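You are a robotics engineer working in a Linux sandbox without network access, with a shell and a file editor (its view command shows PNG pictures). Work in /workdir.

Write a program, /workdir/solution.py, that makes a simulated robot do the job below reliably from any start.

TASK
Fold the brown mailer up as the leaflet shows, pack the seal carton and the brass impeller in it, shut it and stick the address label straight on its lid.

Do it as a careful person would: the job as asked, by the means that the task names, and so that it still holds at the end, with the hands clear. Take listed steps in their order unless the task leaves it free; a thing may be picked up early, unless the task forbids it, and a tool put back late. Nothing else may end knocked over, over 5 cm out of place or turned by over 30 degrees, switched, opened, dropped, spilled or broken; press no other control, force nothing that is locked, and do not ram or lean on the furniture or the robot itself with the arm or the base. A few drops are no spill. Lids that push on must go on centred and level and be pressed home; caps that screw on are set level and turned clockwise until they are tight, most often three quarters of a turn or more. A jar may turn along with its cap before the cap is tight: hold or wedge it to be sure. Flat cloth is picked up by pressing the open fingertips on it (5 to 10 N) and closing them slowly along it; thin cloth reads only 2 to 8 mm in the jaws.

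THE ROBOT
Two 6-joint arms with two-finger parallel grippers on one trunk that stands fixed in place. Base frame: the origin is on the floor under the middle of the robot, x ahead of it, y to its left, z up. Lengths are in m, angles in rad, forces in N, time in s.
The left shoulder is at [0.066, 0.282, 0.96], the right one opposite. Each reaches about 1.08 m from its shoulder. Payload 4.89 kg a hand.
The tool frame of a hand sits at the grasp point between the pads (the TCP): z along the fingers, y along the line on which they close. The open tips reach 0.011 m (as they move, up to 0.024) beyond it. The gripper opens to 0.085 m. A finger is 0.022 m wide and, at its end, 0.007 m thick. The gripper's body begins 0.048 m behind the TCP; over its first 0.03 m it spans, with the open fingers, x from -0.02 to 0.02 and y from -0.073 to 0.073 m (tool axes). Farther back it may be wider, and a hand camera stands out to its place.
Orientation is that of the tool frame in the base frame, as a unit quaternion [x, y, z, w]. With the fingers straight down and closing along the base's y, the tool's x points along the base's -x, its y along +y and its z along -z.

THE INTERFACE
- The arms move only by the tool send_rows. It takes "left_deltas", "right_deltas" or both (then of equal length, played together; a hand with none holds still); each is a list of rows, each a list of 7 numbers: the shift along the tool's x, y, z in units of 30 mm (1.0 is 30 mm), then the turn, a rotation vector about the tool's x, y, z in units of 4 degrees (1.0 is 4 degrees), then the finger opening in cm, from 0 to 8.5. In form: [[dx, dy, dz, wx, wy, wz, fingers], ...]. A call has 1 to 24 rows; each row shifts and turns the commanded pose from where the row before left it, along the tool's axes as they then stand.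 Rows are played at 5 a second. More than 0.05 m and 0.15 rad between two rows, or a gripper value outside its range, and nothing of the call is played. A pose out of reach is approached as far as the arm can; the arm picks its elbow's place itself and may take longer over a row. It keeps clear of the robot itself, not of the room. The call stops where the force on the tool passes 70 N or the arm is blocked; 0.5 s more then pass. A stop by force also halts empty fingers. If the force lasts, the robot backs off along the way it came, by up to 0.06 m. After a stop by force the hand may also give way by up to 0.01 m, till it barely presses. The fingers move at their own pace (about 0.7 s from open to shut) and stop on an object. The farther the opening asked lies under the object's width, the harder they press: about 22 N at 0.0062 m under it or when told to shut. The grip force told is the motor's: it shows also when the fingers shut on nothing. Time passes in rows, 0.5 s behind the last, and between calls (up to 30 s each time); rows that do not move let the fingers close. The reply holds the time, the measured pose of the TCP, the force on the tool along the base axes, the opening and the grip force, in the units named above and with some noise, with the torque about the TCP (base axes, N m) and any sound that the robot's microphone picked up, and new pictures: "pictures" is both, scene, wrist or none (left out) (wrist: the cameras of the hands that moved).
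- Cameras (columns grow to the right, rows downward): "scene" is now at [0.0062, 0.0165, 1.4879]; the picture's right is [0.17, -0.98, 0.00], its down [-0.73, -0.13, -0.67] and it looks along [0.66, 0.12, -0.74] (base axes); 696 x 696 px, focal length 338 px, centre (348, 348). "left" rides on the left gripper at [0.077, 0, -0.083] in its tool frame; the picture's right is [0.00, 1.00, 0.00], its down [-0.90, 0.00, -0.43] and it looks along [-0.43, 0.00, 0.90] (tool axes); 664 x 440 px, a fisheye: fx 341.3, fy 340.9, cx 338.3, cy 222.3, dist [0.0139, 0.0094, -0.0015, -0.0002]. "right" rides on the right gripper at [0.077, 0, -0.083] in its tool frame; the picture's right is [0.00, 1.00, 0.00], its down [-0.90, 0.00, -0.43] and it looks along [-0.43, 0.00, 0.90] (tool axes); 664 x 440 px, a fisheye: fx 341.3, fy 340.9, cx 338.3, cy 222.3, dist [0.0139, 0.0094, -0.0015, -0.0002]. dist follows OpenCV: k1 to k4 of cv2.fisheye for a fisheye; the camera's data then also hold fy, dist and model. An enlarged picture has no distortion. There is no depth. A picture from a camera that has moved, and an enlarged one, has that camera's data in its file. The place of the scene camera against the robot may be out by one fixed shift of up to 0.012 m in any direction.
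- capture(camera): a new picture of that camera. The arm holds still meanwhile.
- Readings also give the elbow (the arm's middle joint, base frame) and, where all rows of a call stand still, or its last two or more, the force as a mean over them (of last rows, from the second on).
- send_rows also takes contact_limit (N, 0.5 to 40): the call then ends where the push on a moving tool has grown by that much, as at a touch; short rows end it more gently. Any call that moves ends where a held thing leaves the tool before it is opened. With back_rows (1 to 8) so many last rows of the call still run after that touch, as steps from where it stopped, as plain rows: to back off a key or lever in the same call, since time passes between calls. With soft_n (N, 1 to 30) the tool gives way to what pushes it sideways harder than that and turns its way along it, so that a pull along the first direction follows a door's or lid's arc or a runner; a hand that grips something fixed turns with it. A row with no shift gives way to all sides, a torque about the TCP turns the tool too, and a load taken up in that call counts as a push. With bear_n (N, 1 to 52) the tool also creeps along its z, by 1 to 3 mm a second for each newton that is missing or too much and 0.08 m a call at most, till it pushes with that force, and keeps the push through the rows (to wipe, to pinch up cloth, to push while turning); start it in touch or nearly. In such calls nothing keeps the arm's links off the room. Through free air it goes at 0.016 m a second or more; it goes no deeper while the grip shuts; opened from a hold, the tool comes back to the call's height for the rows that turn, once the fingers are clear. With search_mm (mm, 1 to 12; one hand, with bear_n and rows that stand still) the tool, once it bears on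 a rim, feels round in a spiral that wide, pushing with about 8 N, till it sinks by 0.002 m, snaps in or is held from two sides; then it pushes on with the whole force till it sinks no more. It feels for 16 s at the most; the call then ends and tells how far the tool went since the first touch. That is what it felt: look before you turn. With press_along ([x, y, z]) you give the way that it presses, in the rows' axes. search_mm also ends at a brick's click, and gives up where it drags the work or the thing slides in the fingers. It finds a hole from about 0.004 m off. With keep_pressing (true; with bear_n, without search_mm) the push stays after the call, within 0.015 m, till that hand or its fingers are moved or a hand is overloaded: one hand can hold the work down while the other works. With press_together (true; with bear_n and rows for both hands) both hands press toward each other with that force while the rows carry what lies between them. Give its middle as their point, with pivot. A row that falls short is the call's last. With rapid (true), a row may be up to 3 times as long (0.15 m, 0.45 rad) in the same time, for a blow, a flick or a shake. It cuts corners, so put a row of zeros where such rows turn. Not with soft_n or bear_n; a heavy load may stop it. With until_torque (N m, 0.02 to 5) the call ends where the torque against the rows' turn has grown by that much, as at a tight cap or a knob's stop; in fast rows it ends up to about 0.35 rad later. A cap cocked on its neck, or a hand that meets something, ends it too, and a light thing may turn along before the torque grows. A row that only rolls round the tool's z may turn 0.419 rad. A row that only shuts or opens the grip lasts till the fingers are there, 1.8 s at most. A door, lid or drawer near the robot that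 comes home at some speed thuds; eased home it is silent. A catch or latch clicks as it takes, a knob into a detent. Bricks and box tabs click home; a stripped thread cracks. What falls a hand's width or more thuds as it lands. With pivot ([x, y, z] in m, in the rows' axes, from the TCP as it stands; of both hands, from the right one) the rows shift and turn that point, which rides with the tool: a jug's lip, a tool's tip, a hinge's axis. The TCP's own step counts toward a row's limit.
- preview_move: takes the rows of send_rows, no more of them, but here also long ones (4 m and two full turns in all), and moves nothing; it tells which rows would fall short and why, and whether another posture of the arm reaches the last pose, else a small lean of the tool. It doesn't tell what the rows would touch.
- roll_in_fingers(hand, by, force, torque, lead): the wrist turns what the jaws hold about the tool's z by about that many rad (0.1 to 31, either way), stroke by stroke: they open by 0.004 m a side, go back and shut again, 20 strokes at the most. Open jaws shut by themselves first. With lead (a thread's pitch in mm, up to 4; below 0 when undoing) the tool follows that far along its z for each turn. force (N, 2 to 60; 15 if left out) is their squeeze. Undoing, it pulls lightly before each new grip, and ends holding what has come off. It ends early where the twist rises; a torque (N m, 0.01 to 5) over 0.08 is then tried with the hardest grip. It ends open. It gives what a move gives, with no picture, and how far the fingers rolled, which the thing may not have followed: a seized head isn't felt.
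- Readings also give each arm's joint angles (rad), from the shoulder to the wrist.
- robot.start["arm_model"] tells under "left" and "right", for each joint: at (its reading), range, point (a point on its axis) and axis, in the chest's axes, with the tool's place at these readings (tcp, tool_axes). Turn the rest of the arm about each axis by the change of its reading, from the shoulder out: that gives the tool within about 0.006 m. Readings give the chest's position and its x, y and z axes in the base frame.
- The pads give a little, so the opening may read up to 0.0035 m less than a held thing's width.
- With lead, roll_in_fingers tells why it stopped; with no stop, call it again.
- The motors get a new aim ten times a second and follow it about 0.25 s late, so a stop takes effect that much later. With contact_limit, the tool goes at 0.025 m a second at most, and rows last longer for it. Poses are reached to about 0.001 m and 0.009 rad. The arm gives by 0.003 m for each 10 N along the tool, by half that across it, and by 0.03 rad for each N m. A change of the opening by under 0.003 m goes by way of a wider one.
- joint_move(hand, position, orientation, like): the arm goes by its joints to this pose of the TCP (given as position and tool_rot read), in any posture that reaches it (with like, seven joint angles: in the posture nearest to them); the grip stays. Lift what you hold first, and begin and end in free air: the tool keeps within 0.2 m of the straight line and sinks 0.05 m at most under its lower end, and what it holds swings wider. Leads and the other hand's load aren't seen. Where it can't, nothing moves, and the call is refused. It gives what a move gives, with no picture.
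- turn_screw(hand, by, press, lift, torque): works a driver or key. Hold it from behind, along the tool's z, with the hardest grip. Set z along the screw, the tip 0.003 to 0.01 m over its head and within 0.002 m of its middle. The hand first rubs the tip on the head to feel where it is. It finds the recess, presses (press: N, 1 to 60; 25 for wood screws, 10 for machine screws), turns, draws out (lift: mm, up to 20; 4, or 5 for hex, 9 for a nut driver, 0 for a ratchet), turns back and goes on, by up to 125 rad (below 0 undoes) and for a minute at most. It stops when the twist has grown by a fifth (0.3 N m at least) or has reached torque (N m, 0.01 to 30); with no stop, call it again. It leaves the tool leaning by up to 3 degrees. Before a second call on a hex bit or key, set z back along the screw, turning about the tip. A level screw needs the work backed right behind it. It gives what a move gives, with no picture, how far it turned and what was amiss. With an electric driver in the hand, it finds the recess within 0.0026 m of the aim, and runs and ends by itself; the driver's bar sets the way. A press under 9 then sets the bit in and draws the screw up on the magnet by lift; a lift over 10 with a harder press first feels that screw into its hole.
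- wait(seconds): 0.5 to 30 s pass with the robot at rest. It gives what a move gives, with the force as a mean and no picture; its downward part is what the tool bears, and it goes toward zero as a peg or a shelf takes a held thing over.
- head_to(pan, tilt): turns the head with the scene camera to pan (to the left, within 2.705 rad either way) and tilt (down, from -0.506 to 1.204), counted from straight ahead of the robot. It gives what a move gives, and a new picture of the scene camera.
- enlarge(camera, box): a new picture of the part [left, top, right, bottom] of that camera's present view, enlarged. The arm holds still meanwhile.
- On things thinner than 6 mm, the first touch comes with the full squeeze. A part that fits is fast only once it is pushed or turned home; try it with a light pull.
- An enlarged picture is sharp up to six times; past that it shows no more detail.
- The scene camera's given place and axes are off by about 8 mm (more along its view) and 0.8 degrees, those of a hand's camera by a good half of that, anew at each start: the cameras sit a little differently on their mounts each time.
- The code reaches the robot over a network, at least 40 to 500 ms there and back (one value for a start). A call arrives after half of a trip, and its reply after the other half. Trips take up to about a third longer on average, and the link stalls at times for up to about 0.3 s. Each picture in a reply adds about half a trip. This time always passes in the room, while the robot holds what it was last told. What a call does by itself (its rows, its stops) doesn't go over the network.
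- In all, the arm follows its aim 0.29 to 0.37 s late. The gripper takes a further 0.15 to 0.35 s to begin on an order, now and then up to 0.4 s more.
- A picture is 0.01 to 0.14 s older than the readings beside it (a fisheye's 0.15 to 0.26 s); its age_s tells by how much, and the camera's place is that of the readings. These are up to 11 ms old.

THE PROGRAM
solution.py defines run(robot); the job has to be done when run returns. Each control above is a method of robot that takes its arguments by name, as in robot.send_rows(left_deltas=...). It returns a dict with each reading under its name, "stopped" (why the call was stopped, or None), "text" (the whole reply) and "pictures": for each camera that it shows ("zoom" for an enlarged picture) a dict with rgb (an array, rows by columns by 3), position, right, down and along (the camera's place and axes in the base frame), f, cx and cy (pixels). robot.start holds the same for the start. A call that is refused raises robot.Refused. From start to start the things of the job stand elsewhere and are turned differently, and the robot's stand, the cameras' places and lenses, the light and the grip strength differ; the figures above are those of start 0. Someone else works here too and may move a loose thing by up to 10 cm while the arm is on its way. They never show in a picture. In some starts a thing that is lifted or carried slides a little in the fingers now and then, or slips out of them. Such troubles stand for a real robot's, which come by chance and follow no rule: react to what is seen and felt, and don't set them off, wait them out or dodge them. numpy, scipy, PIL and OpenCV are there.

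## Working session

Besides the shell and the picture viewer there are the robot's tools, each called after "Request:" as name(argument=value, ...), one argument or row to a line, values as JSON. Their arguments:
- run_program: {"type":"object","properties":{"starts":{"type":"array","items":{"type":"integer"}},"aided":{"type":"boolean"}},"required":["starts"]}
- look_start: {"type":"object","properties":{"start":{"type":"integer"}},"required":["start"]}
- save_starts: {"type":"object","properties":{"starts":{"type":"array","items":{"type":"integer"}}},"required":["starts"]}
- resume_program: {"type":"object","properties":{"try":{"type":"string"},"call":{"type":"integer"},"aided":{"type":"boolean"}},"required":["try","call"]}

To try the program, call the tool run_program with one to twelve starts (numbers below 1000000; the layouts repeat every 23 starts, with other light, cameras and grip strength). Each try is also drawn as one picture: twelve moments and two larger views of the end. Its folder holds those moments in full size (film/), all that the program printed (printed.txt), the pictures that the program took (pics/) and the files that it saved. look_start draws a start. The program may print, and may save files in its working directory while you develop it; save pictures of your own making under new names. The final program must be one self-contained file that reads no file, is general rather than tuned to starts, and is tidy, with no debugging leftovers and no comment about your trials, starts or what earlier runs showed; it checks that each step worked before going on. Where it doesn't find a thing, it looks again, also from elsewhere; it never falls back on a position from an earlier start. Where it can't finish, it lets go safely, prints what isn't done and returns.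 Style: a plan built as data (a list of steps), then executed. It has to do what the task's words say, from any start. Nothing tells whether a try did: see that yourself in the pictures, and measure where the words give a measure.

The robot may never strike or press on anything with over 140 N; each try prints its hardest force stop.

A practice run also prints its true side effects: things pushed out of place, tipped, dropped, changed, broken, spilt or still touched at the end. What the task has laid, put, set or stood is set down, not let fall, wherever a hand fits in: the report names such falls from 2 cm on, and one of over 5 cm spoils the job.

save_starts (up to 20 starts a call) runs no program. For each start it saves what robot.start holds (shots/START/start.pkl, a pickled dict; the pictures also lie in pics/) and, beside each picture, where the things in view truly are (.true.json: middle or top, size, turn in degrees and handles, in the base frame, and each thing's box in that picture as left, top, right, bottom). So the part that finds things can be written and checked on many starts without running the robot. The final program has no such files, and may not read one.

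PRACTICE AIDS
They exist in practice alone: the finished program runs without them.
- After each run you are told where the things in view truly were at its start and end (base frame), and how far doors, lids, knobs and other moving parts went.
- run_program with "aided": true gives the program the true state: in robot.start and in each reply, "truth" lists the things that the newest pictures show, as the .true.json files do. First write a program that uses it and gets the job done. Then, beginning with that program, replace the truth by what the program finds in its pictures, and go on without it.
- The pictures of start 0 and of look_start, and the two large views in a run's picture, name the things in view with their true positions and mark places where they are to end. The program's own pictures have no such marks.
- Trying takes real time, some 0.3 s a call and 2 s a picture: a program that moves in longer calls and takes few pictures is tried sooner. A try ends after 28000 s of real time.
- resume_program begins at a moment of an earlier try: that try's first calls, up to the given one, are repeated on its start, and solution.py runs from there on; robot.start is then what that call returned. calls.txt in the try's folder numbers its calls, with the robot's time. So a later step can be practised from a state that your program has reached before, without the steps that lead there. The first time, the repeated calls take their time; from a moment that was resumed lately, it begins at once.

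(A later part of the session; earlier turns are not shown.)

```bash
cd /workdir; ls; ls dev runs; cat dev/lib2.py; cat dev/e1.py
```

```text
dev
pics
runs
shots
solution.py
start0
dev:
e1.py
kin.py
lib0.py
lib1.py
lib2.py
loc.py
mont.py
rep.py
vis.py

runs:
002_start0
003_start0
004_start0
005_start0
006_start0
007_start0
008_start0
009_start0
010_start0
011_start0
012_start0
013_start0
014_start0
import numpy as np, cv2, pickle, time
from scipy.spatial.transform import Rotation as Rot
np.set_printoptions(precision=1,suppress=True,linewidth=200)
H=('left','right')
def rv(v): return Rot.from_rotvec(v).as_matrix()
def Rz(d): return rv([0,0,np.radians(d)])
def sind(a): return np.sin(np.radians(a))
def cosd(a): return np.cos(np.radians(a))
def V(*a): return np.array(a,float)
def tip_len(g): return 10.4+np.sqrt(57.5**2-(37-(85-g)/2)**2)-44
def tool(cam_az,lean=0,lean_az=0):
    return rv(np.radians(lean)*V(-sind(lean_az),cosd(lean_az),0))@Rz(cam_az)@np.diag([1.,-1,-1])
class Bot:
    "all lengths mm"
    def __init__(s,robot):
        s.robot=robot; s.r=robot.start; s.cmd={}; s.g={}; s.n=0; s.A={}; s.local=hasattr(type(robot),'shot'); s.cam=robot.start['pictures'].get('scene')
        for h in H: s.sync(h); s.g[h]=min(85,round(s.r[h+'_finger_gap']*1000))
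        s.o=np.zeros(3); s.B=np.eye(3)
    def meas(s,h): return 1000*np.array(s.r[h+'_position']),Rot.from_quat(s.r[h+'_tool_rot']).as_matrix()
    def sync(s,h): s.cmd[h]=s.meas(h)
    def frame(s,o,yaw): s.o=V(o[0],o[1],740); s.B=Rz(yaw); s.yaw=yaw
    def W(s,p,R,g):
        R=s.B@R; return s.o+s.B@np.array(p,float)-R[:,2]*tip_len(g),R,g
    def tip(s,h):
        p,R=s.meas(h); return s.B.T@(p+R[:,2]*tip_len(np.clip(1000*s.r[h+'_finger_gap'],0,85))-s.o)
    def aim(s,h):
        p,R=s.cmd[h]; return s.B.T@(p+R[:,2]*tip_len(s.g[h])-s.o),s.B.T@R,s.g[h]
    def F(s,h): return s.B.T@np.array(s.r[h+'_contact_force'])
    def Fm(s,h): return s.B.T@np.array(s.r.get(h+'_mean force',s.r[h+'_contact_force']))
    def send(s,**k):
        s.r=r=s.robot.send_rows(**k)
        t=[l for l in r['text'].split('time_s')[0].strip().split('\n') if l and 'changed by as much' not in l]
        t+=[l for l in r['text'].split('time_s')[-1].split('\n')[1:] if l and not l.startswith(('left_','right_','chest','head pan','left joints','right joints'))]
        if t: print('  !!',' | '.join(t)[:300])
        return r
    def move(s,left=None,right=None,step=40,ang=0.14,still=0,push=None,**k):
        paths={h:[s.W(*w) for w in v] for h,v in (('left',left),('right',right)) if v}
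        rows={h:[] for h in paths}; cur={h:(*s.cmd[h],s.g[h]) for h in paths}
        for i in range(max(map(len,paths.values()))):
            tg={h:paths[h][min(i,len(paths[h])-1)] for h in paths}
            n=int(np.ceil(max([1]+[max(np.linalg.norm(tg[h][0]-cur[h][0])/step,Rot.from_matrix(cur[h][1].T@tg[h][1]).magnitude()/ang) for h in paths])-1e-6))
            for h in paths:
                p0,R0,g0=cur[h]; p1,R1,g1=tg[h]; w=Rot.from_matrix(R0.T@R1).as_rotvec()/n; R=R0
                for j in range(n):
                    rows[h].append([round(float(x),6) for x in [*(R.T@(p1-p0)/n/30),*(np.degrees(w)/4),g1/10]]); R=R@rv(w)
                cur[h]=tg[h]
        for h in paths: rows[h]+=[[0,0,0,0,0,0,rows[h][-1][6]]]*still
        if push is not None: k['press_along']=[float(x) for x in s.cmd[h][1].T@s.B@(V(*push)/np.linalg.norm(push))]
        for i in range(0,len(rows[h]),24):
            if s.send(**{h+'_deltas':rows[h][i:i+24] for h in rows},**k)['stopped']: break
        for h in paths:
            s.cmd[h]=cur[h][:2]; s.g[h]=cur[h][2]
            if s.r['stopped']: s.sync(h)
            elif 'bear_n' in k: s.cmd[h]=(s.meas(h)[0],cur[h][1])
            elif np.linalg.norm(s.meas(h)[0]-cur[h][0])>6: print('  SHORT',h,s.tip(h),s.aim(h)[0])
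        return s.r
    def go(s,h,path,**k): return s.move(**{h:path},**k)
    def hold(s,h,n=3,**k): return s.go(h,[s.aim(h)]*n,**k)
    def settle(s,h,w,tol=0.7):
        "correct what is left of the error at pose w"
        for i in range(3):
            e=s.tip(h)-w[0]
            if np.abs(e).max()<tol: break
            s.cmd[h]=(s.meas(h)[0],s.cmd[h][1]); s.go(h,[w],still=1)
    def press(s,h,N,push=None,first=6):
        u=s.aim(h)[1][:,2] if push is None else V(*push)
        for i in range(5):
            s.hold(h,first if i==0 else 4,bear_n=N,keep_pressing=True,push=push)
            if -s.F(h)@u>0.8*N: return True
        print('no force',s.tip(h),s.F(h))
    def log(s,t='',hs=H):
        print(t,'t=%.0f'%s.r['time_s'],*[h[0].upper()+str(s.tip(h))+' F'+str(s.F(h))+(' g%.1f'%(s.r[h+'_finger_gap']*1000) if s.g[h] else '') for h in hs],(s.r['stopped'] or '')[:30])
    def snap(s,name,p=(0,30,30),w=75,**k):
        s.n+=1; c=(s.o+s.B@np.array(p))/1000
        if s.local:
            s.robot.shot('%d %s'%(s.n,name),c,**k); r=s.robot.reply(None)
        else:
            if s.cam is None: s.cam=s.robot.capture(camera='scene')['pictures']['scene']
            m=s.cam; d=c-m['position']
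            u=m['cx']+m['f']*(d@m['right'])/(d@m['along']); v=m['cy']+m['f']*(d@m['down'])/(d@m['along'])
            r=s.robot.enlarge(camera='scene',box=[int(u-w),int(v-w),int(u+w),int(v+w)])
            im=r['pictures']['zoom']['rgb'][:,:,::-1].copy(); cv2.putText(im,'%d %s'%(s.n,name),(5,25),0,0.8,(0,255,255),2); cv2.imwrite('s%02d.png'%s.n,im)
        out=[]
        for t in r.get('truth') or []:
            if 'now' in t:
                n=t['name'][13:]; s.A[n]=t['now']
                if abs(t['now'])>1.5: out.append((''.join(w[0] for w in n.split()).upper() if n!='lid' else 'Lid')+'=%.0f'%t['now'])
            elif t['name']=='brown mailer': s.true=(1000*np.array(t['centre']),t['yaw']); out.append('@%s %.0f/%s'%((s.B.T@(s.true[0]-s.o)).round(),t['yaw'],t['tilt']))
        print('   #%d'%s.n,name,' '.join(sorted(out)),*([' '.join(sorted(s.robot.touch))] if s.local and getattr(s,'verbose',0) else []))
        if s.local: s.robot.touch=set()
def lift(b,h,edge,u,R,L,top,N,da=3,gap=0):
    u=V(*u); w=(V(*edge,0)-u*14+V(0,0,0.0),R,gap)
    for attempt in range(3):
        b.go(h,[(w[0]+V(0,0,12),R,gap)],still=1); b.sync(h); b.go(h,[w],still=1); b.settle(h,w); b.log('ready',[h])
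        b.press(h,N,u); b.log('edge',[h])
        p=b.aim(h)[0]; ok=True
        for a0,a1 in ((0,6),(6,15),(15,top)):
            p=b.aim(h)[0]
            b.go(h,[(p+u*L*(cosd(a0)-cosd(a))+V(0,0,L*(sind(a)-sind(a0))),R,gap) for a in np.arange(a0+da,a1+.1,da)],bear_n=N,push=u,keep_pressing=True); b.log('lifted',[h])
            if -b.F(h)@u<2: ok=False; break
        if ok: return True
        da/=2
def run(robot):
    t0=time.time(); b=Bot(robot); b.frame((724.1,101.2),-103.1)
    RL=tool(-90,15,180); RR=tool(-90,2,-90)
    b.move(left=[((-45,35,100),RL,0),((-45,35,10),RL,0)],right=[((-44,-140,100),RR,0),((-44,-135,20),RR,0)])
    b.press('left',40); b.log()
    lift(b,'right',(-44,-119.4),(0,1,0),RR,63,45,11)
    def at(a,r=45): return V(70,-54-r*cosd(a)-1.5*sind(a)-11,1.5+r*sind(a)-1.5*cosd(a))
    back=((70,-130,38),RR,0); c=(0,-30,30)
    p=b.tip('right'); b.go('right',[(p+V(0,-12,0),RR,0),((-44,-137,35),RR,0),((70,-137,25),RR,0),((70,-137,4),RR,0)]); b.snap('rel',c)
    b.go('right',[((70,-54-63*cosd(a)-12,63*sind(a)-14),RR,0) for a in (17,24,32,42,55)]+[((70,-67,35),RR,0)],step=10,still=1); b.snap('90',c)
    b.go('right',[back]); b.snap('rel',c)
    b.go('right',[((70,-67,35),RR,0)],step=15); robot.wait(seconds=12); b.snap('90 hold',c)
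    b.go('right',[back]); b.snap('rel',c)
    for a in (143,):
        b.go('right',[(at(x),RR,0) for x in list(range(90,a,15))+[a]],step=15,still=5); b.log('a%d'%a,['right']); print(b.Fm('right')); b.snap('%d'%a,c)
        b.go('right',[(at(x,50),RR,0) for x in (135,105)]+[back],step=30); b.snap('rel',c)
    RR=tool(0,2,0); c=(100,0,30)
    b.go('right',[((70,-130,110),RR,0),((160,84,110),RR,0)])
    lift(b,'right',(141.7,84),(-1,0,0),RR,52,48,5,da=3); b.snap('ear',c)
    p=b.tip('right'); b.go('right',[(p+V(12,0,0),RR,0),((160,84,25),RR,0),((160,84,3),RR,0)]); b.snap('rel',c)
    def at(a,r=38): return V(90+r*cosd(a)+1.5*sind(a)+11,84,1.5+r*sind(a)-1.5*cosd(a))
    b.go('right',[((90+52*cosd(a)+12,84,52*sind(a)-12),RR,0) for a in (17,24,32,42,55)],step=10)
    for a in (135,160,178):
        b.go('right',[(at(x),RR,0) for x in list(range(75,a,15))+[a]],step=15,still=5); b.log('a%d'%a,['right']); print(b.Fm('right')); b.snap('%d'%a,c)
        b.go('right',[(at(x,42),RR,0) for x in (135,105,70)],step=30); b.snap('rel',c)
    b.go('right',[((160,84,110),RR,0),((245,3,110),RR,0)])
    lift(b,'right',(225,3),(-1,0,0),RR,130,39,6,da=1.5); b.snap('side',c)
    p=b.tip('right'); b.go('right',[(p+V(35,0,0),RR,0)]);  b.snap('rel',c)
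    b.go('right',[((245,0,20),RR,0),((232,0,20),RR,0),((210,0,55),RR,0),((175,0,75),RR,0),((106,0,75),RR,0)],step=15); b.snap('90',c)
    b.go('right',[((220,0,75),RR,0)]); b.snap('rel',c)
    b.move(right=[((400,-100,200),RR,0)],left=[((-45,35,100),RL,0),((0,20,100),tool(-90),85),((0,20,10),tool(-90),85)])
    b.press('left',12); b.log('drag',['left'])
    z=b.tip('left')[2]
    b.go('left',[((0,20,z),tool(-70),85)],bear_n=12,step=15,ang=0.08,keep_pressing=True); b.log('drag',['left']); print(b.r['left_moment']); b.snap('turn')
    b.go('left',[((-40,20,z),tool(-70),85)],bear_n=12,step=8,keep_pressing=True); b.log('drag',['left']); b.snap('drag')
    print(time.time()-t0)
```

```bash
cd /workdir; cat dev/rep.py; cat dev/loc.py; cat dev/kin.py; cat dev/vis.py; cat dev/mont.py
```

```text
"""My own rough model of the cell, for designing motions offline."""
import numpy as np, mujoco, cv2, sys
from scipy.spatial import ConvexHull
from kin import *
T=1.5
def mir(P): return [(-x,y) for x,y in P]
def box(x0,x1,y0,y1): return [(x0,y0),(x1,y0),(x1,y1),(x0,y1)]
EAR=[(89.9,59.3),(139,59.3),(141.7,62),(141.7,101),(119,115),(89.9,117)]
WING=[(81.8,121.5),(99,128),(118,143),(134.3,168),(134.3,204),(81.8,222)]
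TUCK=[(-77,229),(77,229),(77,268),(72,279),(61,284),(-61,284),(-72,279),(-77,268)]
PAN={'floor':(None,box(-93.2,93.2,-56.5,56.5),None,None,0),
 'front wall':('floor',box(-89.9,89.9,-119.4,-56.5),(0,-56.5),(-1,0),180),
 'back wall':('floor',box(-89.9,89.9,56.5,119.4),(0,56.5),(1,0),180),
 'lid':('back wall',box(-81.8,81.8,119.4,229),(0,119.4),(1,0),164),
 'tuck flap':('lid',TUCK,(0,229),(1,0),154)}
for n,s in (('right',1),('left',-1)):
    f=(lambda P:P) if s>0 else mir
    PAN[n+' front ear']=('front wall',f([(x,-y) for x,y in EAR]),(s*89.9,-88),(0,-s),58)
    PAN[n+' back ear']=('back wall',f(EAR),(s*89.9,88),(0,-s),58)
    PAN[n+' lid wing']=('lid',f(WING),(s*81.8,172),(0,-s),100)
    PAN[n+' outer wall']=('floor',f(box(93.2,156.3,-57.8,57.8)),(s*93.2,0),(0,-s),113)
    PAN[n+' wall top']=(n+' outer wall',f(box(156.3,163.2,-54.5,54.5)),(s*156.3,0),(0,-s),109)
    PAN[n+' inner wall']=(n+' wall top',f([(163.2,-54),(223.3,-51),(223.3,51),(163.2,54)]),(s*163.2,0),(0,-s),108)
def build(o,yaw,edge,mu_pad,mu_tab,mu_card,items,limit):
    assets=[]
    def mesh(name,V):
        assets.append(f'<mesh name="{name}" vertex="'+' '.join('%.5f'%v for v in np.ravel(V))+'"/>')
    def panel(n):
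        par,P,piv,ax,L=PAN[n]; k=n.replace(' ','_')
        mesh(k,[(x/1e3,y/1e3,z/1e3) for x,y in P for z in (-T,T)])
        j='<freejoint name="floor"/>' if par is None else f'<joint name="{k}" pos="{piv[0]/1e3} {piv[1]/1e3} 0" axis="{ax[0]} {ax[1]} 0" range="-100 {limit}" stiffness="1" damping="{L*5e-5}" armature="{L*4e-7}" frictionloss="{L*4e-5}" solreflimit="0.004 1"/>'
        pos=f'pos="{o[0]} {o[1]} {0.7415}" euler="0 0 {yaw}"' if par is None else ''
        return f'<body name="{k}" {pos}>{j}<geom name="{k}" type="mesh" mesh="{k}" density="170" contype="2" conaffinity="7" friction="{mu_card}" rgba=".75 .6 .42 1"/>'+''.join(panel(c) for c in PAN if PAN[c][0]==n)+'</body>'
    blank=panel('floor')
    def prism(name,P,w): mesh(name,[(x/1e3,y/1e3,z/1e3) for y,z in P for x in (-w,w)]); return f'type="mesh" mesh="{name}"'
    hands=acts=eqs=''
    for h in ('left','right'):
        G='contype="4" conaffinity="3" priority="2" mass="0.01"'
        D=G+' friction="0.5" rgba=".3 .3 .33 1"'
        fing=''
        for s in (1,-1):
            k=f'{h}{s}'; m=lambda P:[(s*y,z) for y,z in P]
            fing+=f'''<body pos="0 {s*0.0132} -0.078" gravcomp="1"><joint name="a{k}" axis="{s} 0 0" range="-2 47" armature="0.002" damping="0.15"/>
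            <geom name="link{k}" {prism('l'+k,m([(-6,0),(0,-6),(6,-3),(42,41),(37,50),(31,46)]),19.5)} {D}/>
            <body pos="0 {s*0.037} 0.044" gravcomp="1"><joint name="b{k}" axis="{-s} 0 0" armature="0.002"/>
            <geom name="pad{k}" type="box" size="0.011 0.0035 0.01875" pos="0 {s*-0.0042} 0.0257" {G} friction="{mu_pad}" rgba=".6 .6 .65 1"/>
            <geom name="back{k}" {prism('f'+k,m([(-1,5),(5,5),(5,35),(2,38),(-1,38)]),7.5)} {D}/>
            <geom name="knuckle{k}" {prism('k'+k,m([(-6,-4),(-6,6),(5,6),(21,-1),(24,-7),(19,-13)]),13.5)} {D}/></body></body>
            <body pos="0 {s*0.0306} -0.084" gravcomp="1"><joint name="c{k}" axis="{s} 0 0" armature="0.002"/>
            <body pos="0 {s*0.0315} -0.0037" gravcomp="1"><joint name="d{k}" axis="{-s} 0 0" armature="0.002"/>
            <geom name="coupler{k}" {prism('c'+k,m([(-6,0),(0,-6),(6,0),(12,47),(6,53),(0,47)]),17.5)} {D}/></body><inertial pos="0 0 0" mass="0.01" diaginertia="1e-5 1e-5 1e-5"/></body>'''
            E='solref="0.004 1" solimp="0.99 0.999 0.001"'
            eqs+=f'<joint joint1="b{k}" joint2="a{k}" {E}/><joint joint1="c{k}" joint2="a{k}" {E}/><joint joint1="d{k}" joint2="a{k}" polycoef="0 0.01 0 0 0" {E}/>'
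        eqs+=f'<joint joint1="a{h}1" joint2="a{h}-1" {E}/>'
        hands+=f'''<body name="m{h}" mocap="true"><site name="m{h}"/></body><body name="{h}" gravcomp="1"><freejoint name="{h}"/><site name="{h}"/>
        <inertial pos="0 0 0" mass="3" diaginertia="0.03 0.03 0.03"/>
        <geom name="barrel{h}" type="cylinder" size="0.038 0.09" pos="0 0 -0.193" {D}/>
        <geom name="palm{h}" {prism('p'+h,[(-15,-48),(15,-48),(42,-85),(37,-104),(-37,-104),(-42,-85)],12)} {D}/>
        <geom name="sbox{h}" type="box" size="0.0125 0.022 0.019" pos="-0.0425 0 -0.103" {D}/>
        <geom name="cam{h}" type="box" size="0.013 0.013 0.013" pos="0.083 0 -0.101" euler="0 -25 0" {D}/>
        <geom name="stalk{h}" type="box" size="0.022 0.005 0.005" pos="0.054 0 -0.114" euler="0 -25 0" {D}/>{fing}</body>'''
        acts+=f'<position name="g{h}" joint="a{h}1" kp="22" forcerange="-2.4 2.4"/>'
    its=''
    for n,(x,y,a) in items.items():
        g={'seal carton':'type="box" size="0.036 0.024 0.0095" mass="0.04" rgba=".9 .5 .1 1"','brass impeller':'type="cylinder" size="0.026 0.009" mass="0.12" rgba=".8 .7 .1 1"'}[n]
        its+=f'<body name="{n}" pos="{x} {y} 0.7496" euler="0 0 {a}"><freejoint/><geom name="{n}" {g} contype="2" conaffinity="7" friction="0.5"/></body>'
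    return f'''<mujoco><option timestep="0.002" jacobian="sparse" tolerance="1e-7" iterations="30" integrator="implicitfast" cone="elliptic" impratio="50" noslip_iterations="0"><flag multiccd="enable"/></option>
    <default><geom solref="0.004 1" solimp="0.97 0.995 0.0005"/></default><asset>{''.join(assets)}</asset>
    <worldbody><geom name="top" type="box" size="0.3 0.6 0.015" pos="{edge+0.3} 0.05 0.725" contype="0" conaffinity="0" rgba=".3 .5 .42 1"/><geom name="table" type="plane" size="2 2 1" pos="0 0 0.74" contype="1" conaffinity="6" priority="1" friction="{mu_tab}"/>
    {blank}{its}{hands}</worldbody><equality>{eqs}</equality><actuator>{acts}</actuator></mujoco>'''
def gap2a(g): return np.arcsin(0.037/0.0575)-np.arcsin((0.037-(0.085-g)/2)/0.0575)
def a2gap(a): return 0.085-2*(0.037-0.0575*np.sin(np.arcsin(0.037/0.0575)-a))
HS=('left','right')
class Refused(Exception): pass
class Robot:
    Refused=Refused
    def __init__(s,o=(0.7241,0.1012),yaw=-103.1,edge=0.6,seed=0,mu_pad=0.8,mu_tab=0.5,mu_card=0.45,items={},limit=179,back=(0.4,6.5),slop=0.0005,start=0):
        s.m=m=mujoco.MjModel.from_xml_string(build(o,yaw,edge,mu_pad,mu_tab,mu_card,items,limit)); s.d=d=mujoco.MjData(m)
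        s.rng=np.random.default_rng(seed); s.K,st=load(start); s.items=items; s.back=back; s.slop=slop
        s.names=[n for n in PAN if n!='floor']; J=[m.joint(n.replace(' ','_')) for n in s.names]
        s.qa=np.array([j.qposadr[0] for j in J]); s.ji=np.array([j.id for j in J]); s.L=np.array([PAN[n][4] for n in s.names])/180
        s.mx=np.zeros(len(J)); s.rest=np.zeros(len(J)); s.latched={}
        s.cmd={};s.aim={};s.g={};s.gq={};s.keep={};s.F={};s.M={};s.hist={};s.play={};s.Ff={}
        for h in HS:
            p,R=s.K[h].tcp.copy(),s.K[h].R0.copy(); s.cmd[h]=[p,R]; s.aim[h]=[p.copy(),R.copy()]; s.g[h]=0.085; s.gq[h]=0.085; s.play[h]=p.copy()
            a=m.joint(h).qposadr[0]; d.qpos[a:a+3]=p; d.qpos[a+3:a+7]=np.roll(Rot.from_matrix(R).as_quat(),1); s.F[h]=np.zeros(3); s.M[h]=np.zeros(3); s.Ff[h]=np.zeros(3)
            s.hist[h]=[(p.copy(),R.copy())]*10
        s.hb={h:m.body(h).id for h in HS}; s.hv={h:m.joint(h).dofadr[0] for h in HS}
        for h in HS: m.dof_damping[s.hv[h]:s.hv[h]+3]=300; m.dof_damping[s.hv[h]+3:s.hv[h]+6]=1.8
        mujoco.mj_forward(m,d); s.tick(0.1); s.calls=0; s.peak=0; s.warned=set(); s.frames=[]; s.film=None; s.touch=set()
        s.start=s.reply(None); s.start['arm_model']=st['arm_model']; s.start['pictures']={}
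    def creases(s):
        m,d=s.m,s.d; q=np.degrees(d.qpos[s.qa]); s.mx=np.maximum(s.mx,np.abs(q))
        sb=np.maximum(12,np.where(s.mx<45,12+(s.mx-12)*(s.back[0]*45+s.back[1]-12)/33,s.back[0]*s.mx+s.back[1]))
        My=np.interp(s.mx,[0,45,100],[0.25,0.25,0.18])*s.L
        s.rest=np.clip(s.rest,q-sb,q+sb); m.jnt_stiffness[s.ji]=My/np.radians(sb); m.qpos_spring[s.qa]=np.radians(s.rest)
        fl=m.body('floor').id; Rf=d.xmat[fl].reshape(3,3); d.qfrc_applied[:]=0
        for n,sg in (('right',1),('left',-1)):
            b=m.body(n+'_inner_wall').id; p=d.xpos[b]+d.xmat[b].reshape(3,3)@[sg*0.2245,0,0]; l=Rf.T@(p-d.xpos[fl])
            if n not in s.latched and abs(sg*l[0]-0.0863)<0.0012 and l[2]<0.0045: s.latched[n]=d.time; s.sound='a click'
            if n in s.latched:
                f=Rf@np.clip(np.array([sg*0.0863-l[0],0,min(0,0.002-l[2])])*1500,-12,12)
                mujoco.mj_applyFT(m,d,f,np.zeros(3),p,b,d.qfrc_applied); mujoco.mj_applyFT(m,d,-f,np.zeros(3),p,fl,d.qfrc_applied)
    def pose(s,h): return s.d.xpos[s.hb[h]].copy(),s.d.xmat[s.hb[h]].reshape(3,3).copy()
    def tick(s,dur=0.02):
        m,d=s.m,s.d
        for _ in range(int(round(dur/0.02))):
            for h in HS:
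                s.hist[h]=s.hist[h][1:]+[(s.cmd[h][0].copy(),s.cmd[h][1].copy())]; p,R=s.hist[h][2]
                s.play[h]=np.clip(s.play[h],p-s.slop,p+s.slop)
                s.aim[h][0]=s.aim[h][0]+0.18*(s.play[h]-s.aim[h][0]); D=s.aim[h][1].T@R; s.aim[h][1]=s.aim[h][1]@rv(0.09*np.array([D[2,1]-D[1,2],D[0,2]-D[2,0],D[1,0]-D[0,1]]))
                tg=s.g[h] if s.g[h]>0 else -0.007
                s.gq[h]+=np.clip(tg-s.gq[h],-0.0024,0.0024); d.ctrl[m.actuator('g'+h).id]=gap2a(s.gq[h])
            for _ in range(2):
                s.creases()
                for h in HS:
                    p,R=s.pose(h); f=R@((R.T@(s.aim[h][0]-p))*[5000,5000,3300]); D=s.aim[h][1]@R.T; t=33*0.5*np.array([D[2,1]-D[1,2],D[0,2]-D[2,0],D[1,0]-D[0,1]])
                    d.xfrc_applied[s.hb[h]]=np.r_[f,t]; v=d.qvel[s.hv[h]:s.hv[h]+3]
                    s.F[h]=-(f-300*v); s.M[h]=-t
                mujoco.mj_step(m,d,5)
            for h in HS: s.Ff[h]+=0.35*(s.F[h]-s.Ff[h])
            if getattr(s,'touch',None) is not None:
                for g1,g2 in d.contact.geom[(m.geom_contype[d.contact.geom]==4).any(1)]:
                    a,b=m.geom(g1).name,m.geom(g2).name
                    if m.geom_contype[g1]==4: s.touch.add(a+'>'+b)
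                    elif m.geom_contype[g2]==4: s.touch.add(b+'>'+a)
    def angles(s): return dict(zip(s.names,np.degrees(s.d.qpos[s.qa])))
    def truth(s):
        d,m=s.d,s.m; out=[]
        for n,b in [('brown mailer','floor')]+[(n,n) for n in s.items]:
            i=m.body(b).id; R=d.xmat[i].reshape(3,3)
            out.append(dict(name=n,centre=list(d.xpos[i]),yaw=np.degrees(np.arctan2(R[1,0],R[0,0])),tilt=round(np.degrees(np.arccos(min(1,R[2,2]))))))
        return out+[dict(name='brown mailer '+n,now=a) for n,a in s.angles().items()]
    def reply(s,stop,text=''):
        r={'stopped':stop,'time_s':s.d.time,'truth':s.truth(),'pictures':{},'text':text+'time_s'}
        if getattr(s,'sound',None): r['sound']=s.sound; r['text']+='\nsound: '+s.sound; s.sound=None
        for h in HS:
            p,R=s.pose(h); r[h+'_position']=list(p); r[h+'_tool_rot']=list(Rot.from_matrix(R).as_quat())
            r[h+'_contact_force']=list(s.Ff[h]+s.rng.normal(0,0.55,3)); r[h+'_mean force']=list(s.Ff[h]+s.rng.normal(0,0.15,3)); r[h+'_moment']=list(s.M[h])
            r[h+'_finger_gap']=max(0,a2gap(s.d.joint(f'a{h}1').qpos[0])); r[h+'_joint angles']=list(np.insert(s.K[h].q,2,0))
        return r
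    def check(s):
        for h in HS:
            k=s.K[h]; k.q,e=k.ik(*s.cmd[h])
            if e>0.001 and (s.calls,h) not in s.warned: s.warned.add((s.calls,h)); print('  REACH',h,s.cmd[h][0].round(3),k.q.round(2),'%.3f'%e)
        C={h:s.K[h].caps(s.K[h].q) for h in HS}
        c=min(segd(a,b,c,d)-r-q for a,b,r in C['left'] for c,d,q in C['right'])
        if c<0.02 and (s.calls,'c') not in s.warned: s.warned.add((s.calls,'c')); print('  ARMS CLOSE %.3f'%c)
        for h in HS:
            lo=min(min(a[2],b[2])-r for a,b,r in C[h][:4] if max(a[0],b[0])>0.55) if C[h][3][0][0]>0.55 else 1
            if lo<0.77 and (s.calls,'t') not in s.warned: s.warned.add((s.calls,'t')); print('  ARM LOW',h,'%.3f'%lo)
    def send_rows(s,left_deltas=None,right_deltas=None,contact_limit=None,bear_n=None,press_along=None,keep_pressing=False,pictures=None,press_together=False):
        rows={h:np.array(r,float) for h,r in zip(HS,(left_deltas,right_deltas)) if r is not None}; s.calls+=1
        for r in rows.values():
            assert 1<=len(r)<=24 and np.linalg.norm(r[:,:3],axis=1).max()*0.03<=0.0501 and r[:,6].min()>=0 and r[:,6].max()<=8.5
            assert all(np.linalg.norm(x[3:6])*np.radians(4)<=(0.419 if not np.any(x[:5]) else 0.1501) for x in r)
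        for h in rows: s.keep.pop(h,None)
        s.tick(0.12); F0={h:s.Ff[h].copy() for h in HS}; stop=None
        for i in range(len(next(iter(rows.values())))):
            n=10
            if contact_limit: n=max(10,int(max(np.linalg.norm(r[i,:3])*0.03 for r in rows.values())/0.025/0.02))
            if all(not np.any(r[i,:6]) for r in rows.values()): n=max(n,int(max(abs(r[i,6]/100-s.g[h]) for h,r in rows.items())/0.0024+10*any(abs(r[i,6]/100-s.g[h])>1e-4 for h,r in rows.items())))
            dp={h:s.cmd[h][1]@r[i,:3]*0.03/n for h,r in rows.items()}
            for j in range(n):
                for h,r in rows.items():
                    s.g[h]=r[i,6]/100; s.cmd[h][0]=s.cmd[h][0]+dp[h]; s.cmd[h][1]=s.cmd[h][1]@rv(np.radians(4)*r[i,3:6]/n)
                    if bear_n:
                        u=s.cmd[h][1]@(np.array(press_along) if press_along else [0,0,1.]); miss=bear_n+s.Ff[h]@u
                        s.cmd[h][0]=s.cmd[h][0]+u*np.clip(miss*0.0009,-0.016,0.016)*0.02
                s.tick()
                for h in HS:
                    s.peak=max(s.peak,np.linalg.norm(s.Ff[h]))
                    if np.linalg.norm(s.Ff[h])>70: stop=f'stopped ({h} hand): the force on the tool passed its limit'
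                    if contact_limit and h in rows and np.any(dp[h]) and -(s.Ff[h]-F0[h])@dp[h]/np.linalg.norm(dp[h])>contact_limit: stop=f'stopped ({h} hand): the force on the tool changed by as much as was asked'
                if stop: break
            s.check()
            if stop: break
        if stop:
            for h in HS:
                if h not in s.keep or 'limit' in stop: s.cmd[h][0]=s.pose(h)[0]+0; s.hist[h]=[(s.cmd[h][0].copy(),s.cmd[h][1].copy())]*10; s.aim[h][0]=s.cmd[h][0].copy()
        s.tick(0.5); r=None
        if bear_n:
            for h in rows:
                if keep_pressing: s.keep[h]=1
                else:
                    u=s.cmd[h][1]@(np.array(press_along) if press_along else [0,0,1.]); r=s.reply(stop); s.cmd[h][0]=s.cmd[h][0]-u*((s.cmd[h][0]-s.pose(h)[0])@u)*0.7
        r=r or s.reply(stop); s.tick(0.12); return r
    def wait(s,seconds): s.tick(min(seconds,2)); return s.reply(None)
    def polys(s):
        m,d=s.m,s.d
        if not hasattr(s,'faces'):
            s.faces=[]
                z=m.geom_size[g]; t=m.geom_type[g]
                if t==0: continue
                if t==7: i=m.geom_dataid[g]; V=m.mesh_vert[m.mesh_vertadr[i]:m.mesh_vertadr[i]+m.mesh_vertnum[i]].astype(float)
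                elif t==6: V=np.array([(a,b,c) for a in (-1,1) for b in (-1,1) for c in (-1,1)])*z
                else: V=np.array([(z[0]*np.cos(a),z[0]*np.sin(a),c*z[1]) for a in np.arange(14)*np.pi/7 for c in (-1,1)])
                for e in np.unique(ConvexHull(V).equations.round(4),axis=0):
                    P=V[np.abs(V@e[:3]+e[3])<1.5e-4]
                    if len(P)>2: s.faces.append((g,P,e[:3]))
        for g,P,n in s.faces:
            R=d.geom_xmat[g].reshape(3,3); yield P@R.T+d.geom_xpos[g],R@n,m.geom_rgba[g]
    def draw(s,c,az=180,el=35,S=440,width=0.44):
        a,e=np.radians([az,el]); v=np.array([np.cos(a)*np.cos(e),np.sin(a)*np.cos(e),np.sin(e)]); r=np.array([-np.sin(a),np.cos(a),0]); u=np.cross(v,r); k=S/width
        im=np.full((S,S,3),235,np.uint8); Z=np.full((S,S),-9.); yy,xx=np.mgrid[:S,:S]
        for P,n,col in s.polys():
            if n@v<0.01: continue
            Q=P-c; uv=cv2.convexHull(np.c_[S/2+k*Q@r,S/2-k*Q@u].round().astype(np.int32))
            x,y,w,h=cv2.boundingRect(uv); x0,y0,x1,y1=max(x,0),max(y,0),min(x+w,S),min(y+h,S)
            if x0>=x1 or y0>=y1: continue
            M=np.zeros((y1-y0,x1-x0),np.uint8); cv2.fillConvexPoly(M,uv-[x0,y0],1); cv2.polylines(M,[uv-[x0,y0]],True,2)
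            z=np.clip((Q[0]@n-(xx[y0:y1,x0:x1]-S/2)/k*(r@n)+(yy[y0:y1,x0:x1]-S/2)/k*(u@n))/(n@v),(Q@v).min(),(Q@v).max())
            ok=(M>0)&(z>Z[y0:y1,x0:x1]); Z[y0:y1,x0:x1][ok]=z[ok]; cc=255*col[2::-1]*(0.7+0.3*n@[-0.5,0.3,0.8])
            im[y0:y1,x0:x1][ok&(M==1)]=cc; im[y0:y1,x0:x1][ok&(M==2)]=cc*0.5
        return im
    def shot(s,name,c,**k):
        im=s.draw(np.array(c),**k); cv2.putText(im,name,(4,18),0,0.6,(0,0,200),2); s.frames.append(im)
    def save(s,f='/tmp/a.png',cols=4,pick=None):
        ims=[s.frames[i] for i in pick if i<len(s.frames)] if pick else list(s.frames); cols=min(cols,len(ims))
        while len(ims)%cols: ims.append(np.zeros_like(ims[0]))
        cv2.imwrite(f,np.vstack([np.hstack(ims[i:i+cols]) for i in range(0,len(ims),cols)]))
import sys; sys.path.insert(0,'/workdir/dev')
import rep
src=open('/workdir/dev/lib2.py').read()+open('/workdir/dev/'+sys.argv[1]).read()
ns={}; exec(compile(src,'x','exec'),ns)
r=rep.Robot(**eval('dict(%s)'%(sys.argv[2] if len(sys.argv)>2 else '')))
try: ns['run'](r)
finally:
    print('peak %.0f N, %d calls, %.0f s'%(r.peak,r.calls,r.d.time))
    if r.frames: r.save(pick=eval(sys.argv[3]) if len(sys.argv)>3 else None)
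import numpy as np, pickle
from scipy.spatial.transform import Rotation as Rot
def rv(v):
    t=np.linalg.norm(v)
    if t<1e-12: return np.eye(3)
    k=np.array(v)/t; K=np.array([[0,-k[2],k[1]],[k[2],0,-k[0]],[-k[1],k[0],0]])
    return np.eye(3)+np.sin(t)*K+(1-np.cos(t))*K@K
def logr(R): return Rot.from_matrix(R).as_rotvec()
class Kin:
    def __init__(s,m,chest=(0,0,0.96)):
        I=[0,1,3,4,5,6]
        s.at=np.array(m['at'])[I]; s.rng=np.array(m['range'])[I]; s.pt=np.array(m['point'])[I]+chest
        s.ax=np.array(m['axis'])[I]; s.ax/=np.linalg.norm(s.ax,axis=1)[:,None]
        s.tcp=np.array(m['tcp'])+chest; s.R0=Rot.from_matrix(np.array(m['tool_axes']).T).as_matrix(); s.q=s.at.copy()
    def fk(s,q):
        R=np.eye(3); t=np.zeros(3); P=[];A=[]
        for i in range(6):
            P.append(R@s.pt[i]+t); A.append(R@s.ax[i])
            Ri=rv(s.ax[i]*(q[i]-s.at[i])); t=t+R@(s.pt[i]-Ri@s.pt[i]); R=R@Ri
        return R@s.tcp+t,R@s.R0,np.array(P),np.array(A)
    def ik(s,p,R,q=None,it=40):
        q=(s.q if q is None else q).copy()
        for _ in range(it):
            pp,RR,P,A=s.fk(q); e=np.r_[p-pp,0.3*logr(R@RR.T)]
            if np.linalg.norm(e)<2e-5: break
            J=np.r_[np.cross(A,pp-P).T,0.3*A.T]
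            dq=J.T@np.linalg.solve(J@J.T+1e-4*np.eye(6),e); dq*=min(1,0.3/max(1e-9,np.abs(dq).max()))
            q=np.clip(q+dq,s.rng[:,0],s.rng[:,1])
        return q,np.linalg.norm(e)
    def caps(s,q):
        "capsules of forearm, wrists and the tool's barrel"
        p,R,P,A=s.fk(q); z=R[:,2]; w3=P[5]; 
        w2=P[4]+A[4]*((w3-P[4])@A[4])*0
        off=P[3]-P[4]; n=off/np.linalg.norm(off)
        return [(P[2],P[3],0.045),(P[3]+n*0.03,P[4]+n*0.04,0.045),(P[4]-A[4]*0.04,P[4]+A[4]*0.04,0.043),(P[4],w3,0.04),(w3-z*0.03,p-z*0.13,0.042)]
def segd(a,b,c,d):
    t=np.linspace(0,1,15)[:,None]; X=a+t*(b-a); v=d-c; u=np.clip((X-c)@v/(v@v),0,1)[:,None]
    return np.linalg.norm(X-c-u*v,axis=1).min()
def load(start=0):
    d=pickle.load(open(f'/workdir/shots/{start}/start.pkl','rb'))
    return {h:Kin(d['arm_model'][h]) for h in ('left','right')},d
import numpy as np, cv2
def project(c,P):
    d=np.asarray(P,float)-np.array(c['position'])
    x,y,z=d@np.array(c['right']),d@np.array(c['down']),d@np.array(c['along'])
    if c.get('dist') is not None:
        r=np.hypot(x,y)+1e-12; t=np.arctan2(r,z); k=c['dist']; t2=t*t
        td=t*(1+t2*(k[0]+t2*(k[1]+t2*(k[2]+t2*k[3]))))
        return np.stack([c['cx']+c['f']*td*x/r,c['cy']+c['fy']*td*y/r],-1)
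    return np.stack([c['cx']+c['f']*x/z,c['cy']+c['f']*y/z],-1)
def rect(c,o,ex,ey,xr,yr,res):
    xs=np.arange(xr[0],xr[1],res); ys=np.arange(yr[1],yr[0],-res)
    P=np.array(o)+xs[None,:,None]*np.array(ex)+ys[:,None,None]*np.array(ey)
    uv=project(c,P).astype(np.float32)-0.5
    return cv2.remap(c['rgb'],uv[...,0],uv[...,1],cv2.INTER_CUBIC)
import sys,glob,cv2,numpy as np
d=sorted(glob.glob('/workdir/runs/*'))[-1] if sys.argv[1]=='-' else glob.glob('/workdir/runs/'+sys.argv[1]+'*')[0]
fs=sorted(glob.glob(d+'/s[0-9]*.png'))
if len(sys.argv)>2 and sys.argv[2]!='all': fs=[d+'/s%02d.png'%int(i) for i in sys.argv[2].split(',')]
n=len(fs); cols=min(n,2 if n==4 else 3 if n<=9 else 4); S=int(sys.argv[3]) if len(sys.argv)>3 else min(696,1400//cols)
ims=[cv2.resize(cv2.imread(f),(S,S),interpolation=cv2.INTER_AREA) for f in fs]
while len(ims)%cols: ims.append(np.zeros_like(ims[0]))
cv2.imwrite('/tmp/a.png',np.vstack([np.hstack(ims[i:i+cols]) for i in range(0,len(ims),cols)])); print(d,n)
```

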